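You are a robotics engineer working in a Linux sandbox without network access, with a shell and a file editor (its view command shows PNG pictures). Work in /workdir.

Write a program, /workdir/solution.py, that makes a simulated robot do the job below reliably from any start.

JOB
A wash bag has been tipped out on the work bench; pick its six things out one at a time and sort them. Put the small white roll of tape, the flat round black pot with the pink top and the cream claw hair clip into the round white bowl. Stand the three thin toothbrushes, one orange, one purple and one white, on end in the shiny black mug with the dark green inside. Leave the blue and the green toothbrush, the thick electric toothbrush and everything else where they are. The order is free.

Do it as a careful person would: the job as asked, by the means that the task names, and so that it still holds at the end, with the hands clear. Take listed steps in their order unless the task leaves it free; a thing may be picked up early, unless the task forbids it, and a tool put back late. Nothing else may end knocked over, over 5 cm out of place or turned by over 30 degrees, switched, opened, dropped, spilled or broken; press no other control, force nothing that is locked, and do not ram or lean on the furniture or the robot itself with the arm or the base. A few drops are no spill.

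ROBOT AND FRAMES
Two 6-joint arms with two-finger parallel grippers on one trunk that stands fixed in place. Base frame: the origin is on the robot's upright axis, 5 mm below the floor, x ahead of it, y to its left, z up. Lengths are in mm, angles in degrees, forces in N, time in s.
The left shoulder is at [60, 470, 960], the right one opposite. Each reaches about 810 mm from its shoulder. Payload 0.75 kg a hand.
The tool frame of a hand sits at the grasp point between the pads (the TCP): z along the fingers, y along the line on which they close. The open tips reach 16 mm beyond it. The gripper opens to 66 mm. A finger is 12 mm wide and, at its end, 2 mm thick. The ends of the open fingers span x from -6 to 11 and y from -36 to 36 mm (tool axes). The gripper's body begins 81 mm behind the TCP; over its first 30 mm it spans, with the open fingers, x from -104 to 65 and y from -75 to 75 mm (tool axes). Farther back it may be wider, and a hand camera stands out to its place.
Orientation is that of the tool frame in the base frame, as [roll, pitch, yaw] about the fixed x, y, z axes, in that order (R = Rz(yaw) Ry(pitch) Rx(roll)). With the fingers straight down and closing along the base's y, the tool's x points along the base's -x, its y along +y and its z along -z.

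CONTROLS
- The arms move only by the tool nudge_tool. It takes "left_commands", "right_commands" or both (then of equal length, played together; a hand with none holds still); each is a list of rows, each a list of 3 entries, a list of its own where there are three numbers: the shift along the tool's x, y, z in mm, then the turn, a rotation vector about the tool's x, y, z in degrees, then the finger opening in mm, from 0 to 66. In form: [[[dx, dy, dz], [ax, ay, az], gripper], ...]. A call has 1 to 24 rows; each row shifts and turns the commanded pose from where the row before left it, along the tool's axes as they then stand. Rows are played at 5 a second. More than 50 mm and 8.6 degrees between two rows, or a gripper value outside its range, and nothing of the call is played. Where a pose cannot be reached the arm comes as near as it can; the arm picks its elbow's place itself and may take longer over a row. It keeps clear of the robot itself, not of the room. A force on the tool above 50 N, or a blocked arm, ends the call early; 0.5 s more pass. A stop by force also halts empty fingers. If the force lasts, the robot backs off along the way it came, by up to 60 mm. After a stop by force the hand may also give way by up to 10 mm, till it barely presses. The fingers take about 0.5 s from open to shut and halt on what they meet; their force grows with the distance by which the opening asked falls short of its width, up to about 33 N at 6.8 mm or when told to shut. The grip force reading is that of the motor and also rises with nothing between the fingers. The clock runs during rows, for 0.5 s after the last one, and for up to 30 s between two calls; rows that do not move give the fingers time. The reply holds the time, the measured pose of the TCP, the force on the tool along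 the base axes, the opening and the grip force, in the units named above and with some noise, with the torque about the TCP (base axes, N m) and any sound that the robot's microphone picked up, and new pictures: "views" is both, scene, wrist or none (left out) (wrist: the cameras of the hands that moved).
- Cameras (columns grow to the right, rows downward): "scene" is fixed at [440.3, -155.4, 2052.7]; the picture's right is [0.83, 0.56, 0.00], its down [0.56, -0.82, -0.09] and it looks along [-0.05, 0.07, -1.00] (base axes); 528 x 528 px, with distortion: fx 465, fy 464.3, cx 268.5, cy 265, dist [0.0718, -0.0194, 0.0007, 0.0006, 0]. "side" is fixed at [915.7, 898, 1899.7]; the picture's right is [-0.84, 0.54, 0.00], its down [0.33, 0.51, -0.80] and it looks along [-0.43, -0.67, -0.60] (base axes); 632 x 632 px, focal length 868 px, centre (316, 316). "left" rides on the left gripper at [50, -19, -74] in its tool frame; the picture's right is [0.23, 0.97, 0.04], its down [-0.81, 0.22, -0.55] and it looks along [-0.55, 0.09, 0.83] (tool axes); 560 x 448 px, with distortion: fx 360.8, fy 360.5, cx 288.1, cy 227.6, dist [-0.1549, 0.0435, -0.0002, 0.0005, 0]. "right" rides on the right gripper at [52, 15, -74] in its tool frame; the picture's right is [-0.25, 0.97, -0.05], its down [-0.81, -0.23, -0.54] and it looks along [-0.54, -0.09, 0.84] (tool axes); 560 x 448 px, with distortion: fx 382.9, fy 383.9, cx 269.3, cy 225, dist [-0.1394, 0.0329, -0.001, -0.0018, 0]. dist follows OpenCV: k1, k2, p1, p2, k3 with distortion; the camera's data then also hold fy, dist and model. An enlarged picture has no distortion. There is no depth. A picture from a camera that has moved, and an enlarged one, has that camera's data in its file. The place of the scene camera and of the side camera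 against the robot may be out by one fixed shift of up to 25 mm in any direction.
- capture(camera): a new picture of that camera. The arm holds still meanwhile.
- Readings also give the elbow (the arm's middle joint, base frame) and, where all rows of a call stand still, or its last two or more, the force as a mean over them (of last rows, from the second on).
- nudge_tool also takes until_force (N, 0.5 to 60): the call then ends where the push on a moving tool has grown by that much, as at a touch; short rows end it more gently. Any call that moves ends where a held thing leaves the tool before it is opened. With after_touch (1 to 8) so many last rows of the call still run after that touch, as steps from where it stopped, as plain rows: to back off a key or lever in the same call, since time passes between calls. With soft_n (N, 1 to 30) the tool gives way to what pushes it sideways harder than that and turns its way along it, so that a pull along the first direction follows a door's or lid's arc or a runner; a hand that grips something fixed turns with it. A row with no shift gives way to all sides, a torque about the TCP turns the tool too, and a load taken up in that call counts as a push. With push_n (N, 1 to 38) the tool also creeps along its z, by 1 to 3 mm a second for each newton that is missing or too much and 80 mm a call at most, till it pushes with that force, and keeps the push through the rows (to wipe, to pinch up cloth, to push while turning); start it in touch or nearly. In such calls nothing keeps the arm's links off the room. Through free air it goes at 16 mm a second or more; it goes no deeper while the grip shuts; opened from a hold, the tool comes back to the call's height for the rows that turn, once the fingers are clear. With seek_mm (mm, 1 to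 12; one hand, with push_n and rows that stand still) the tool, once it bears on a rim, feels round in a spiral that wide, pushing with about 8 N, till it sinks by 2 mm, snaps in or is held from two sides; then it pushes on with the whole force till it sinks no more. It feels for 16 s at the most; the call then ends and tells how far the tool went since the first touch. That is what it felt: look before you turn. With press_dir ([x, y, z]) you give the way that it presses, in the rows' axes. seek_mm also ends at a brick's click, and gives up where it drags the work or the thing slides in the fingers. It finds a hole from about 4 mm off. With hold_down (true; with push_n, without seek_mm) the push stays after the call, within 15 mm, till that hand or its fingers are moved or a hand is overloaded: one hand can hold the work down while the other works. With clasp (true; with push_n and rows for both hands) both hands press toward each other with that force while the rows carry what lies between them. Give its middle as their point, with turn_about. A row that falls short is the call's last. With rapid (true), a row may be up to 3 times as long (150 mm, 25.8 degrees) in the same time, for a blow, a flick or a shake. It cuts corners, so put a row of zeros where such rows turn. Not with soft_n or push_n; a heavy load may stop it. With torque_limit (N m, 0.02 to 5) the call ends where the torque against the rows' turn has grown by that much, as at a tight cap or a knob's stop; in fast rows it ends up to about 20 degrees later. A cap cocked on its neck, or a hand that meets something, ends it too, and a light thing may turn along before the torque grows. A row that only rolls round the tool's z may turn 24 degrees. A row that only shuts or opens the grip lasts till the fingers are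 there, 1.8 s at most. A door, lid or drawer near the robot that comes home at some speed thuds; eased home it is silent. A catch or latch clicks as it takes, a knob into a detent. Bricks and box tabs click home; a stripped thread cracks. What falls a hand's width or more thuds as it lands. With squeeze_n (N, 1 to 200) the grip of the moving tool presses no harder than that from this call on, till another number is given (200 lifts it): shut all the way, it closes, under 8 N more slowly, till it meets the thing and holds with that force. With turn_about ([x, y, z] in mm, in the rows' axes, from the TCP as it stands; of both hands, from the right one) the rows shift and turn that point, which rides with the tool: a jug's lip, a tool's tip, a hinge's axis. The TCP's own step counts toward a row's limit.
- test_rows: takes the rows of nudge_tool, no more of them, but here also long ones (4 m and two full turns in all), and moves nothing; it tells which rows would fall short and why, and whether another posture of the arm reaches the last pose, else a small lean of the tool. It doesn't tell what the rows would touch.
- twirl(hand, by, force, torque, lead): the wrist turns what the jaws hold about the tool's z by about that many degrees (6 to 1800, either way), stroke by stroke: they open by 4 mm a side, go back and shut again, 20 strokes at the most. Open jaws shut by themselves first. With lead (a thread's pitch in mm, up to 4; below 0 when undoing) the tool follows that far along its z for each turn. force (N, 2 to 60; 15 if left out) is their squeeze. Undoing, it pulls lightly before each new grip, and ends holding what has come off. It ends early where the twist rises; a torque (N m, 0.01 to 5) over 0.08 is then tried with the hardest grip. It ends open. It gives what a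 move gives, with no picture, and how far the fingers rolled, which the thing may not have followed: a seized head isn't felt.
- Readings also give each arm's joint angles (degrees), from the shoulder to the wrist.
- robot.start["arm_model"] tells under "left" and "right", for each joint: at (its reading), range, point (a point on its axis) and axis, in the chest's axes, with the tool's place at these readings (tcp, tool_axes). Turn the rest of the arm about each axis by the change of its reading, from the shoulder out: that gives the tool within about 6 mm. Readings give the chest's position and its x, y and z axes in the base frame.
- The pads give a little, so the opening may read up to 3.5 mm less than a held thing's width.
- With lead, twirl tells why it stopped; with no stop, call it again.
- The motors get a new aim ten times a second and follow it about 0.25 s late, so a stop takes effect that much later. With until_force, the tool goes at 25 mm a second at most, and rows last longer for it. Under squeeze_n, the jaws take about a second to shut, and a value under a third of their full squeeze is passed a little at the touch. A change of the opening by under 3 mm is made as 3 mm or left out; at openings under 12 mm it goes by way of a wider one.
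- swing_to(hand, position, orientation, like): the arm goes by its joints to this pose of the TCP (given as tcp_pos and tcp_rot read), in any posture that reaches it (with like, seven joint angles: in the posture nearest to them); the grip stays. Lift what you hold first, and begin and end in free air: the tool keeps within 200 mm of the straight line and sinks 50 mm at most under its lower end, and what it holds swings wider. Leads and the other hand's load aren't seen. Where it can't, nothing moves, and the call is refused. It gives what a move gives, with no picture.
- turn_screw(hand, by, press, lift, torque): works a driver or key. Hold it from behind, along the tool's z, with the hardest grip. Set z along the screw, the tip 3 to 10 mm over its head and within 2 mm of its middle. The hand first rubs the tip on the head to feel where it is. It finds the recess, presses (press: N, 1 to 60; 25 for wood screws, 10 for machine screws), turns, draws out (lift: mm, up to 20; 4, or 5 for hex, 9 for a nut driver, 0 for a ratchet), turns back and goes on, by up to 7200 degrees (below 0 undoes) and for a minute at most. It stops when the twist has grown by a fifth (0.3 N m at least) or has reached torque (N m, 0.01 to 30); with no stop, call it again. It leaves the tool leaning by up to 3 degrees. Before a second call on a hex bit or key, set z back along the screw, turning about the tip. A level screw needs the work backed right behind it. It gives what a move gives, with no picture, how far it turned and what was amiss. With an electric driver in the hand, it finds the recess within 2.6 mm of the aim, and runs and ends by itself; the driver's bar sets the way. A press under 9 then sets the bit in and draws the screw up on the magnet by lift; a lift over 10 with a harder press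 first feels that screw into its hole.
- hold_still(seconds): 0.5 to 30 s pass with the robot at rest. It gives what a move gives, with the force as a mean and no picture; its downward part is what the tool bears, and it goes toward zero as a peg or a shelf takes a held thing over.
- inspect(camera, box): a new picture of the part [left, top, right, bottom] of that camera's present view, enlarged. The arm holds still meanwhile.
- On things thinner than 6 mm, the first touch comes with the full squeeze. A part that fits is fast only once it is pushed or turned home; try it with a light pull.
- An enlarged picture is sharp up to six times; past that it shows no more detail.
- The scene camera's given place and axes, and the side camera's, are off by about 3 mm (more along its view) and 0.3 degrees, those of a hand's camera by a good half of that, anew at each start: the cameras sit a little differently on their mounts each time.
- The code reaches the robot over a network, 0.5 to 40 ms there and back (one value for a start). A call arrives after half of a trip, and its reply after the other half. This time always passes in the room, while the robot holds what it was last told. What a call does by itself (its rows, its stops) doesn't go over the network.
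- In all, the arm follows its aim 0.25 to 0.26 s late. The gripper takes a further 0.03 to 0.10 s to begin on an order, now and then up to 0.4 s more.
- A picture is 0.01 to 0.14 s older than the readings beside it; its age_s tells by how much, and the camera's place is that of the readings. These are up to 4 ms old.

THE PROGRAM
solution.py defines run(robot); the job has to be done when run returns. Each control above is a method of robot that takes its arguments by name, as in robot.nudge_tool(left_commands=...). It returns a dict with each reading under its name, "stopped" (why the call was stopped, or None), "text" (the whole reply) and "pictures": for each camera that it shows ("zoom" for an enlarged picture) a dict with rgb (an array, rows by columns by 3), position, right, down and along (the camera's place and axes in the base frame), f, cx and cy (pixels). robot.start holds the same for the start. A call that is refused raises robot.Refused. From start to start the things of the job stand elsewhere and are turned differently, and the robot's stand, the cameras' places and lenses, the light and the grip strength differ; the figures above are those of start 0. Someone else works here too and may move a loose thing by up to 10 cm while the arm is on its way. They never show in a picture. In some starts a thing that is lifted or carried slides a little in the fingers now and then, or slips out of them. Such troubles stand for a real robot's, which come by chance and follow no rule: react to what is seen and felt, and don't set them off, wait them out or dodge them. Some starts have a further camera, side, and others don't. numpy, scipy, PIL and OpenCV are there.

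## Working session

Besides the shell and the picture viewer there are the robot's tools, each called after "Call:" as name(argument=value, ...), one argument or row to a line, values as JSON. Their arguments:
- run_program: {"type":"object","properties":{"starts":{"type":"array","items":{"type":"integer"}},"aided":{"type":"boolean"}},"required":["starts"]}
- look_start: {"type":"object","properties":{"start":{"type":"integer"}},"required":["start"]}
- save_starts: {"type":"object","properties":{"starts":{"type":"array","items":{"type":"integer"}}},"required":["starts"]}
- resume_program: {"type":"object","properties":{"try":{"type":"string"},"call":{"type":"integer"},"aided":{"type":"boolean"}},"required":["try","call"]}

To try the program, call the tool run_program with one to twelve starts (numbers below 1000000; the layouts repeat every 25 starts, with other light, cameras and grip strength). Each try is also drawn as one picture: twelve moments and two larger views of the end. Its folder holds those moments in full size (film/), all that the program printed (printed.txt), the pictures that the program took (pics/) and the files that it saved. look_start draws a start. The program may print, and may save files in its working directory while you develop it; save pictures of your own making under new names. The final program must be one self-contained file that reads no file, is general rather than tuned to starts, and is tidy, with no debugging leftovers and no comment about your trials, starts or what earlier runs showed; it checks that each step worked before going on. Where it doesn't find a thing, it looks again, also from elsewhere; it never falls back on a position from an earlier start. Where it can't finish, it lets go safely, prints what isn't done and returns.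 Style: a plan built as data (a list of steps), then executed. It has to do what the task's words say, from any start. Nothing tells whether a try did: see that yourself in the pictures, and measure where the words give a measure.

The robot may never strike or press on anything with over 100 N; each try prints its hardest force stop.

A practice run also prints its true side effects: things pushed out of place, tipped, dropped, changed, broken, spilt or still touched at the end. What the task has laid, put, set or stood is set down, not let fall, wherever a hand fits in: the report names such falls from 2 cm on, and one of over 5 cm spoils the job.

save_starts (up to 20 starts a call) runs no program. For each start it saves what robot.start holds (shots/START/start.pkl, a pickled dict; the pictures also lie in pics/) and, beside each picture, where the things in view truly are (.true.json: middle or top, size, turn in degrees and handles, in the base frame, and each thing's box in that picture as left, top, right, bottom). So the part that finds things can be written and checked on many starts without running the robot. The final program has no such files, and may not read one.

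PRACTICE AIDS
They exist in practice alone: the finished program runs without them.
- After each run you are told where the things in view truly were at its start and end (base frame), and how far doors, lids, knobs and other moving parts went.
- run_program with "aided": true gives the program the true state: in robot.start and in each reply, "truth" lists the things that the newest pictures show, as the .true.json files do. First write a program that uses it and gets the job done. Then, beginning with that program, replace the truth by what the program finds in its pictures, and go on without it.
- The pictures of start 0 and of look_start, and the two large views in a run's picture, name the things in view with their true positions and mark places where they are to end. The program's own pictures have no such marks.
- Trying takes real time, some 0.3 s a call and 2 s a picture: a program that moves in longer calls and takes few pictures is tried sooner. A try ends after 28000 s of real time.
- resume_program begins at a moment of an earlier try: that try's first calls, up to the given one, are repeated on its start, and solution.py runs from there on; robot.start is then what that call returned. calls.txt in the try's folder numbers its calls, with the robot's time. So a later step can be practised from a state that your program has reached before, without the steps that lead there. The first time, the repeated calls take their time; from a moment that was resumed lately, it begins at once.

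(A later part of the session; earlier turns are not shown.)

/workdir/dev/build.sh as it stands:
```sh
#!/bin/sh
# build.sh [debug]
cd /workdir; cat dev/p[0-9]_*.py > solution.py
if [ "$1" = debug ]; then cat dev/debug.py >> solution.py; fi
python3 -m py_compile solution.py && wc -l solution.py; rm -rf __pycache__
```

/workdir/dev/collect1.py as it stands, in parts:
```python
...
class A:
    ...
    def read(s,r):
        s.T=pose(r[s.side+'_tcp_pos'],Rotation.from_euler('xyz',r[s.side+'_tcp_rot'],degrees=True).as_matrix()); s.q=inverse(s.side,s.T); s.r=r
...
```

```bash
cd /workdir && sh dev/build.sh && wc -l solution.py && awk 'length>120' solution.py | head && python -c "import ast;ast.parse(open('solution.py').read())"
```

```text
1551 solution.py
1551 solution.py
```

```bash
cd /workdir && sed -n 1,520p solution.py
```

```text
"""Sorts the things of a wash bag: tape, pot and hair clip into the bowl, three toothbrushes into the mug.

The scene camera finds the things by their colours and outlines. Each hand finds its own true place by
matching the bench's wood grain, and checks a thing or a container from close by before it goes down.
A thing that no arm can bring straight to its container is first laid on free wood within reach.
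A step of the PLAN counts as done once a fresh view shows its thing in the container.
"""
from dataclasses import astuple, dataclass, replace
from functools import cached_property

import cv2
import numpy as np
from scipy.ndimage import binary_fill_holes, map_coordinates, maximum
from scipy.optimize import least_squares, minimize
from scipy.spatial.transform import Rotation

# ------------------------------------------------------------------ geometry
# Poses are 4x4 matrices in mm; most helpers also take stacks of them.

X, Y, Z = np.eye(3)


def pose(position=(0, 0, 0), rotation=np.eye(3)):
    position, rotation = np.asarray(position, float), np.asarray(rotation, float)
    out = np.zeros(np.broadcast_shapes(position.shape[:-1], rotation.shape[:-2]) + (4, 4))
    out[..., :3, :3], out[..., :3, 3], out[..., 3, 3] = rotation, position, 1
    return out


def turn(axis, degrees):
    """Pure rotation(s) about a unit axis."""
    angle, cross = np.radians(degrees)[..., None, None], np.cross(np.eye(3), axis)
    return pose(rotation=np.eye(3) + np.sin(angle) * cross + (1 - np.cos(angle)) * (cross @ cross))


def apply(frame, points):
    return points @ np.swapaxes(frame[..., :3, :3], -1, -2) + frame[..., None, :3, 3]


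def difference(new, old):
    """Shift (mm) and rotation vector (rad) from one pose to another, in base axes."""
    rotation = Rotation.from_matrix(new[..., :3, :3] @ np.swapaxes(old[..., :3, :3], -1, -2))
    return np.concatenate([new[..., :3, 3] - old[..., :3, 3], rotation.as_rotvec()], axis=-1)


def displaced(frame, change):
    return pose(frame[:3, 3] + change[:3], Rotation.from_rotvec(change[3:]).as_matrix() @ frame[:3, :3])


def combinations(*values):
    """Every combination of the given values, as one flat array per argument."""
    return [grid.ravel() for grid in np.meshgrid(*values, indexing='ij')]


def ramp(value, zero, one):
    return np.clip((value - zero) / (one - zero), 0, 1)


def climb(score, steps):
    """The offsets near zero at which a score is highest, searched with the given first steps."""
    simplex = np.vstack([np.zeros(len(steps)), np.eye(len(steps))])
    options = {'initial_simplex': simplex, 'xatol': 0.05, 'fatol': np.inf, 'maxfev': 300}
    return minimize(lambda x: -score(x * steps), simplex[0], method='Nelder-Mead', options=options).x * steps


def circle(radius, z=0.0, count=48):
    angle = np.linspace(0, 2 * np.pi, count, endpoint=False)
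    return np.c_[radius * np.cos(angle), radius * np.sin(angle), np.full(count, z)]


# ---------------------------------------------------------------- kinematics
# Joints (degrees): waist, shoulder, elbow, forearm roll, wrist pitch, wrist roll.

SHOULDERS = {'left': np.array([60.0, 470, 960]), 'right': np.array([60.0, -470, 960])}
UPPER_ARM, FOREARM, HAND, UPPER_ARM_BEND = 305.85, 300.0, 199.7, 11.23
PAD = np.array([2.4, 0, 12])  # where the fingertips pinch, in the tool frame
JOINT_AXES = (Z, Y, Y, Z, Y, Z)
LINK_LENGTHS = (0, UPPER_ARM, FOREARM, 0, HAND, 0)
JOINT_LOW = np.array([-100, -60, 38, -120, 15, -168])
JOINT_HIGH = np.array([100, 66, 160, 120, 118, 168])


def link_frames(shoulder, joints):
    """The frame at the far end of each link; the last is the tool's."""
    angles = np.asarray(joints, float) + [0, UPPER_ARM_BEND, -UPPER_ARM_BEND, 0, 0, 0]
    frames = [pose(shoulder)]
    for i, (axis, length) in enumerate(zip(JOINT_AXES, LINK_LENGTHS)):
        frames.append(frames[-1] @ turn(axis, angles[..., i]) @ pose(length * Z))
    return frames[1:]


def forward(shoulder, joints):
    return link_frames(shoulder, joints)[-1]


def inverse(shoulder, tool):
    """Joints for tool pose(s), elbow up and wrist bent forward; NaN where out of reach."""
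    wrist = tool[..., :3, 3] - HAND * tool[..., :3, 2] - shoulder
    span = np.linalg.norm(wrist, axis=-1)
    with np.errstate(invalid='ignore'):
        rise = np.arccos((UPPER_ARM ** 2 + span ** 2 - FOREARM ** 2) / (2 * UPPER_ARM * span))
        fold = np.arccos((span ** 2 - UPPER_ARM ** 2 - FOREARM ** 2) / (2 * UPPER_ARM * FOREARM))
    waist = np.degrees(np.arctan2(wrist[..., 1], wrist[..., 0]))
    lean = np.degrees(np.arctan2(np.hypot(wrist[..., 0], wrist[..., 1]), wrist[..., 2]) - rise)
    forearm = turn(Z, waist) @ turn(Y, np.nan_to_num(lean + np.degrees(fold)))
    rest = np.swapaxes(forearm, -1, -2) @ tool
    return np.stack([waist, lean - UPPER_ARM_BEND, np.degrees(fold) + UPPER_ARM_BEND,
                     np.degrees(np.arctan2(rest[..., 1, 2], rest[..., 0, 2])),
                     np.degrees(np.arccos(np.clip(rest[..., 2, 2], -1, 1))),
                     np.degrees(np.arctan2(rest[..., 2, 1], -rest[..., 2, 0]))], axis=-1)


def shifted(joints, shift, point=PAD):
    """Joints that shift a point of the tool frame.

    The elbow sticks and would make the shoulder reverse, so it stays nearly still and the tool is
    allowed to nod a little instead.
    """
    def frame(angles):
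        return forward(np.zeros(3), angles) @ pose(point)

    target = pose(shift) @ frame(joints)
    weights = np.array([1, 1, 1, 5, 5, 5])
    reluctance = np.diag([0.003, 0.003, 0.5, 0.003, 0.003, 0.003])
    result = np.array(joints, float)
    for _ in range(5):
        slope = 100 * difference(frame(result + np.eye(6) / 100), frame(result)) * weights
        miss = np.r_[difference(target, frame(result)) * weights, reluctance @ (joints - result)]
        result += np.linalg.lstsq(np.vstack([slope.T, reluctance]), miss, rcond=None)[0]
    return result


# ------------------------------------------------------------------- cameras

WORK_AREA = ((190, -660), (790, 540))
EDGE_RANGE = (200, 420)
LEVEL_RANGE = (800, 940)


@dataclass
class Picture:
    """A picture with its lens data and its camera's pose (x right, y down, z along the view)."""
    data: dict
    frame: np.ndarray
    hidden: np.ndarray = None

    @classmethod
    def of(cls, data):
        axes = Rotation.from_matrix(np.array([data['right'], data['down'], data['along']]).T)
        return cls(data, pose(data['position'], axes.as_matrix()))

    @property
    def eye(self):
        return self.frame[:3, 3]

    @property
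    def logs(self):
        return np.log(self.data['rgb'] + 8.0)

    @property
    def seen(self):
        return self.hidden == 0

    def project(self, points):
        local = (points - self.eye).astype(np.float32) @ self.frame[:3, :3].astype(np.float32)
        depth = np.maximum(local[..., 2], 1)
        x, y = local[..., 0] / depth, local[..., 1] / depth
        r2 = np.minimum(x * x + y * y, 1.8)
        if self.data.get('dist') is not None:
            k1, k2, p1, p2, k3 = map(float, self.data['dist'])
            gain = 1 + r2 * (k1 + r2 * (k2 + r2 * k3))
            x, y = (x * gain + 2 * p1 * x * y + p2 * (r2 + 2 * x * x),
                    y * gain + 2 * p2 * x * y + p1 * (r2 + 2 * y * y))
        pixels = np.stack([self.data['cx'] - 0.5 + self.data['f'] * x,
                           self.data['cy'] - 0.5 + self.data.get('fy', self.data['f']) * y], axis=-1)
        return pixels.astype(np.float32)

    def cells(self, points):
        """Fractional row and column at which points in space appear."""
        return self.project(points)[..., ::-1]

    def colours_at(self, points):
        """Colours at a 2-D array of points, and which of the points are in view."""
        pixels, rgb = self.project(points), self.data['rgb']
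        column, row = pixels[..., 0], pixels[..., 1]
        seen = (column >= 0) & (row >= 0) & (column <= rgb.shape[1] - 1) & (row <= rgb.shape[0] - 1)
        if self.hidden is not None:
            seen &= cv2.remap(self.hidden, pixels, None, cv2.INTER_NEAREST) == 0
        return cv2.remap(rgb, pixels, None, cv2.INTER_LINEAR, borderMode=cv2.BORDER_REPLICATE), seen


def blur(image, sigma):
    """Gaussian blur; wide ones are done on a shrunken copy."""
    image = np.asarray(image, np.float32)
    shrink = int(sigma // 3)
    if shrink < 2:
        return cv2.GaussianBlur(image, (0, 0), sigma)
    small = cv2.resize(image, None, fx=1 / shrink, fy=1 / shrink, interpolation=cv2.INTER_AREA)
    return cv2.resize(cv2.GaussianBlur(small, (0, 0), sigma / shrink), image.shape[1::-1])


def local_mean(image, mask, sigma):
    """Blur that takes in the masked cells only; it fades to zero far from them."""
    weight = mask.astype(np.float32).reshape(mask.shape + (1,) * (image.ndim - 2))
    return blur(image * weight, sigma) / np.maximum(blur(mask, sigma).reshape(weight.shape), 0.02)


def round_kernel(radius):
    return cv2.getStructuringElement(cv2.MORPH_ELLIPSE, (2 * radius + 1,) * 2)


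def ridges(layer, radius):
    """By how much those parts of a layer that are narrower than a disc stand above their surroundings."""
    return cv2.morphologyEx(layer, cv2.MORPH_TOPHAT, round_kernel(radius))


def shrunk(mask, cells):
    return cv2.erode(mask.astype(np.uint8), round_kernel(cells)) > 0


def grown(mask, cells):
    return ~shrunk(~mask, cells)


def paint(canvas, corners, value):
    """Fill the convex hull of some (row, column) points."""
    hull = cv2.convexHull(np.round(corners.reshape(-1, 2)[:, ::-1].clip(-2000, 3000) * 16).astype(np.int32))
    cv2.fillConvexPoly(canvas, hull, value, shift=4)


class TopView:
    """Pictures from one eye laid flat on the bench top: rows run along x, columns along y."""

    def __init__(self, pictures, level, area, cell=1.0):
        self.eye, self.level, self.cell = pictures[0].eye, level, cell
        self.corner = np.array(area[0], float)
        x, y = np.meshgrid(*(np.arange(low, high, cell) for low, high in zip(*area)), indexing='ij')
        self.points = np.stack([x, y, np.full(x.shape, level)], axis=-1)
        self.logs = np.zeros(self.points.shape, np.float32)
        self.seen = np.zeros(x.shape, bool)
        for picture in pictures:
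            colours, seen = picture.colours_at(self.points)
            logs = np.log(colours.astype(np.float32) + 8)
            shared = seen & self.seen
            if shared.sum() > 100:
                logs += np.median((self.logs - logs)[shared], axis=0)
            np.copyto(self.logs, logs, where=seen[..., None])
            self.seen |= seen

    def cells(self, points):
        """Fractional row and column at which points in space appear."""
        stretch = (self.eye[2] - self.level) / np.maximum(self.eye[2] - points[..., 2:], 1)
        return (self.eye[:2] + (points[..., :2] - self.eye[:2]) * stretch - self.corner) / self.cell

    def point(self, cell, height):
        """The point at a height above the bench that appears at a cell."""
        flat = self.corner + np.asarray(cell) * self.cell
        return np.r_[flat + (self.eye[:2] - flat) * height / (self.eye[2] - self.level), self.level + height]

    def sample(self, layer, points):
        """A layer's values where the points appear; zero outside the view."""
        return map_coordinates(layer, np.moveaxis(self.cells(points), -1, 0), np.float32, order=1)

    def grain(self, wood, size=1):
        """The wood's pattern at a scale of some cells, with the light and the contrast evened out."""
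        light = self.logs.mean(axis=-1)
        band = (local_mean(light, wood, 0.9 * size) - local_mean(light, wood, 3.5 * size)) * wood
        return band / np.sqrt(local_mean(band ** 2, wood, 10 * size) + 0.004 ** 2)


class BenchView(TopView):
    """A top view in which the bench, its bare wood and the colours of the things are told apart.

    Colours are taken relative to the wood nearby, which cancels the light's tint and strength.
    """

    def __init__(self, pictures, level, bench=None):
        super().__init__(pictures, level, WORK_AREA)
        logs = local_mean(self.logs, self.seen, 0.7)
        rough = blur(np.abs(logs - local_mean(logs, self.seen, 2)).max(axis=-1) * self.seen, 1.5)
        tone = logs @ np.array([[1, -1, 0], [0, 1, -1], [1 / 3] * 3], np.float32).T
        likely = self.seen & (self.points[..., 0] > EDGE_RANGE[1]) & (np.abs(self.points[..., 1]) < 500)
        smooth = self.seen & (rough < 0.015 + 2.5 * np.median(rough[likely]))
        tone -= np.median(tone[likely][::7], axis=0)
        self.bench = self.beyond_edge(ramp(self.unlike_wood(tone), 2.0, 1.0)) if bench is None else bench
        for tolerance, reach in ((1.4, 60), (1.0, 25)):
            wood = smooth & self.bench & (self.unlike_wood(tone) < tolerance)
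            tone -= local_mean(tone, shrunk(wood, 2), reach)
        self.wood = smooth & self.bench & (self.unlike_wood(tone) < 1.2)
        red, yellow, light = np.moveaxis(tone, -1, 0)
        warmth, hue = 0.55 * red + 0.83 * yellow, 0.83 * red - 0.55 * yellow
        self.colours = {
            'white': ramp(warmth, -0.08, -0.24) * ramp(warmth, -0.85, -0.65) * ramp(np.abs(hue), 0.3, 0.18)
            * ramp(light, -0.3, 0.0),
            'bristle': ramp(red, -0.05, -0.17) * ramp(yellow, -0.05, -0.2),
            'cream': ramp(red, -0.02, -0.11) * ramp(yellow, 0.15, 0.0) * ramp(warmth, -0.6, -0.4)
            * ramp(light, -0.3, 0.0),
            'orange': ramp(red, 0.03, 0.14) * ramp(yellow, 0.08, 0.28) * ramp(light, -0.9, -0.6),
            'purple': ramp(yellow, -0.15, -0.5) * ramp(hue, 0.1, 0.3) * ramp(red, 0.6, 0.4),
            'pink': ramp(red, 0.35, 0.7) * ramp(yellow, -0.15, -0.4),
            'yellow': ramp(yellow, 0.1, 0.25) * ramp(red, -0.35, -0.2),
            'dark': ramp(light, -0.4, -0.9) * ramp(warmth, 0.1, -0.05) * ramp(np.abs(yellow + 0.2), 0.6, 0.4),
            'hollow': ramp(ridges(-light, 14), 0.06, 0.2) * ramp(red, -0.5, -0.35),
        }
        self.colours['pale orange'] = np.maximum(self.colours['orange'], self.sheen(tone))
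        handles = np.maximum(self.colours['orange'], self.colours['purple'])
        self.ground = np.maximum((self.unlike_wood(tone) < 1.5) | ~self.bench, handles)
        self.grains = {cell: self.grain(self.wood, cell) for cell in (1, 2)}

    @staticmethod
    def unlike_wood(tone):
        """About one at the limit of what grain and shadows do to the wood's tone."""
        spread = np.array([[0.5, 0.87, 0], [0.87, -0.5, 0], [0, 0, 1]]) / [[0.14], [0.065], [0.75]]
        return np.linalg.norm(tone @ spread.T.astype(np.float32), axis=-1)

    @staticmethod
    def sheen(tone):
        """Strips with the wood's hue but more red light than on either side: orange plastic in a lamp's glare."""
        red, yellow, light = np.moveaxis(tone, -1, 0)
        red_light = light + (2 * red + yellow) / 3
        return ramp(ridges(red_light, 10), 0.05, 0.12) * ramp(red_light, 0.0, 0.06) * ramp(yellow, -0.18, -0.08)

    def beyond_edge(self, woody):
        """The cells beyond the straight line that best parts the floor from the wood."""
        woody, inner = blur(woody, 3), shrunk(self.seen, 8)
        step = np.gradient(woody, axis=0) * inner
        offset, slope = combinations(np.arange(*EDGE_RANGE, 2), np.arange(-0.35, 0.35, 0.005))
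        y = np.arange(-600, 600, 20)
        lines = np.stack(np.broadcast_arrays(offset[:, None] + slope[:, None] * y, y, self.level), axis=-1)
        best = self.sample(step, lines).sum(axis=1).argmax()
        return self.points[..., 0] > offset[best] + slope[best] * self.points[..., 1]


# -------------------------------------------------------------------- things

@dataclass(frozen=True)
class Hold:
    """Where a thing may be pinched, in its own frame."""
    x: float
    tip: float  # least height of any part of the fingers
    width: float
    play: float  # on each side, as the fingers come down
    cost: float = 0.0
    pad: float = 0.0  # least height of the point that pinches
    skew: float = 0.0  # degrees by which the closing fingers turn the thing


@dataclass(frozen=True)
class Shape:
    """A thing lying on one of its faces, with the origin in the middle of its underside.

    The pieces are (colour, corners); each is convex and spans two outlines with equally many corners.
    Round shapes have no yaws to tell apart.
    """
    pieces: list
    holds: tuple = ()
    yaws: range = ()


def drum(lower, upper):
    """A round piece between two (radius, height) rings."""
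    count = max(48, int(2.5 * upper[0]))
    return np.array([circle(*lower, count), circle(*upper, count)])


def disc(radius, height):
    return drum((0, height), (radius, height))


def bar(*ends):
    """A piece along x between two (x, half width, bottom, top) sections."""
    return np.array([[[x, y, z] for y in np.linspace(-half, half, 5) for z in (low, high)]
                     for x, half, low, high in ends])


def rib(x, half, *ends):
    """A 4 mm thick strip across x between two (y, z) points."""
    along = np.subtract(*ends)
    across = 2 * np.array([0, along[1], -along[0]]) / np.linalg.norm(along)
    return np.array([[np.r_[x + dx, end] + side * across for dx in (-half, 0, half) for side in (-1, 1)]
                     for end in ends])


def tipped(pieces, axis, degrees):
    """The same pieces rolled onto another face."""
    corners = apply(turn(axis, degrees), np.vstack([piece.reshape(-1, 3) for _, piece in pieces]))
    frame = pose(-corners.min(axis=0) - np.ptp(corners, axis=0) * (0.5, 0.5, 0)) @ turn(axis, degrees)
    return [(colour, apply(frame, piece)) for colour, piece in pieces]


def pot_shapes():
    body, holds = [('dark', disc(27.5, 0)), ('dark', drum((27.5, 0), (27.5, 17)))], (Hold(0, 3, 55, 7),)
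    return [Shape(body + [(top, disc(22.5, 18.7))], holds) for top in ('pink', None)]


def tape_shapes():
    """One face shows the wide core, the other only a small hole."""
    roll = [('white', drum((21, 0), (20.5, 16.5))), ('white', disc(20.5, 16.5))]
    flat = [Shape(roll + [('hollow', disc(core, 16.5))], (Hold(0, 4, 42, 7), Hold(0, 8, 42, 7, 1))) for core in (10, 3)]
    return flat + [Shape(tipped(roll, X, 90), (Hold(0, 18, 16.5, 9),), range(0, 180, 15))]


def brush_shape(colour):
    """The head points along x. Holds with little play are for crowded brushes, skew ones for far-off brushes."""
    sections = [(-92, 4, 1, 8), (-39, 7, 0, 9.5), (20, 6, 0, 9), (58, 2.7, 1, 6)]
    head = bar((60, 6, 0, 6), (92, 6, 0, 6)), bar((65, 5, 5, 15), (92, 5, 5, 15))
    pieces = [(colour, bar(*ends)) for ends in zip(sections, sections[1:])] + [('bristle', piece) for piece in head]
    holds = (Hold(-22, 2, 13.5, 6.5, 0.6), Hold(5, 2, 12.5, 6.5, 0.1), Hold(20, 2, 12, 6.5), Hold(32, 2, 10, 6.5, 0.4),
             Hold(-60, 2, 11.5, 4, 3), Hold(20, 2, 12, 3.5, 1.2), Hold(48, 1, 7, 4, 2.5), Hold(-80, 2, 9.5, 4, 5),
             Hold(-75, 2, 10, 7.5, 8, skew=-22), Hold(-75, 2, 10, 7.5, 8, skew=22))
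    return Shape(pieces, holds, range(0, 360, 6))


def clip_shapes():
    """Held high on its wings, and over a tooth of each jaw: a fingertip between two teeth would jam."""
    half = [rib(0, 27.5, (1.2, 23.5), (5.8, 23.5)), rib(0, 13.5, (4, 24.5), (12, 38.5))]
    for x in (-21, -5, 11, 27):
        half += [rib(x, 2, (4, 22.5), (17, 14.5)), rib(x, 2, (17, 14.5), (-6.5, 2))]
    pieces = [('cream', piece * (side, side, 1)) for piece in half for side in (-1, 1)]
    return [Shape(pieces, tuple(Hold(x, 20, 26, 15, pad=33) for x in (-7, 7)), range(0, 180, 15)),
            Shape(tipped(pieces, X, 102), (Hold(0, 6, 40, 8),), range(0, 360, 15)),
            Shape(tipped(pieces, X, 180), tuple(Hold(x, 16, 38, 9) for x in (-8, 8)), range(0, 180, 15)),
            Shape(tipped(pieces, Y, 135), (Hold(-4, 18, 38, 9),), range(0, 360, 15))]


BRUSHES = ('orange toothbrush', 'purple toothbrush', 'white toothbrush')
CONTAINERS = ('bowl', 'mug')
# The first shape of each thing is its usual one.
SHAPES = {
    'bowl': [Shape([('white', drum((46, 0), (75, 61.5)))])],
    'mug': [Shape([(None, drum((39, 0), (46.5, 100))), ('dark', drum((45, 100), (46.5, 100)))])],
    'pot': pot_shapes(),
    'tape': tape_shapes(),
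    'orange toothbrush': [brush_shape('orange'), brush_shape('pale orange')],
    'purple toothbrush': [brush_shape('purple')],
    'white toothbrush': [brush_shape('white')],
    'clip': clip_shapes(),
}
SCALE_RANGE = (0.82, 1.22)
FLOOR = 4  # height of the bowl's and the mug's floor


@dataclass
class Thing:
    name: str
    shape: Shape
    frame: np.ndarray
    scale: float = 1.0

    @property
    def place(self):
        return self.frame[:3, 3]

    @property
    def radius(self):
        return self.scale * max(piece[..., 0].max() for _, piece in self.shape.pieces)

    @property
    def height(self):
        return self.scale * max(piece[..., 2].max() for _, piece in self.shape.pieces)

    @property
    def colours(self):
        return {colour for colour, _ in self.shape.pieces if colour}

    def pieces(self):
        return [(colour, apply(self.frame, piece * self.scale)) for colour, piece in self.shape.pieces]

    def cloud(self, spacing=2):
        """Points along the edges of the pieces."""
        return np.vstack([np.linspace(*piece, int(np.abs(piece[1] - piece[0]).max() / spacing) + 2).reshape(-1, 3)
                          for _, piece in self.pieces()])

    def at(self, frame):
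        return replace(self, frame=frame)

    def nudged(self, dx, dy, yaw=0.0, growth=0.0):
        frame = displaced(self.frame, np.array([dx, dy, 0, 0, 0, np.radians(yaw)]))
        return replace(self, frame=frame, scale=float(np.clip(self.scale + growth, *SCALE_RANGE)))


def resting(thing, level, others):
    """A round thing raised and tilted so that it rests as low as it can on a level and the others."""
    foot = np.r_[thing.place[:2], level]
    support = np.vstack([circle(thing.radius)] + [other.cloud() - foot for other in others])
    support = support[np.hypot(*support[:, :2].T) < thing.radius + 1]
    slopes = np.transpose(combinations(*[np.linspace(-0.4, 0.4, 17)] * 2))
    heights = np.max(support[:, 2] - slopes @ support[:, :2].T, axis=1)
    best = np.argmin(heights + np.linalg.norm(slopes, axis=1))
    return thing.at(displaced(pose(foot), np.r_[heights[best] * Z, slopes[best, 1], -slopes[best, 0], 0]))


def standing(brush, mug, heading, back, aside, gap, spin):
    """Poses of a brush that stands in the mug and leans toward a heading, up to a gap from the rim.

    Its foot is set back and aside from the middle of the floor, and it is spun about itself.
    """
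    reach = back + np.sqrt(np.maximum((mug.radius - 8 - gap) ** 2 - np.square(aside), 0))
    lean = np.degrees(np.arctan2(reach, mug.height - FLOOR))
    foot = pose(mug.place + FLOOR * Z) @ turn(Z, heading) @ pose(np.stack([-back, aside, 0 * back], axis=-1))
    return foot @ turn(Y, lean - 90) @ turn(X, spin) @ pose((brush.radius, 0, -4.5))


# ------------------------------------------------------------ finding things

GOOD_LIKENESS, POOR_LIKENESS = 0.65, 0.4


def silhouette(view, thing, margin=0):
    """Where a thing shows in a view: the first cell of a window, and a mask for each colour."""
    pieces = [(colour, view.cells(piece.reshape(-1, 3))) for colour, piece in thing.pieces()]
    corners = np.vstack([cells for _, cells in pieces]).clip(-200, 1400)
    first = np.floor(corners.min(axis=0)).astype(int) - margin
    canvas = np.zeros(np.ceil(corners.max(axis=0)).astype(int) + margin + 1 - first, np.uint8)
    labels = {}
    for colour, cells in pieces:
        paint(canvas, cells - first, labels.setdefault(colour, len(labels) + 1))
    return first, {colour: canvas == label for colour, label in labels.items()}
```

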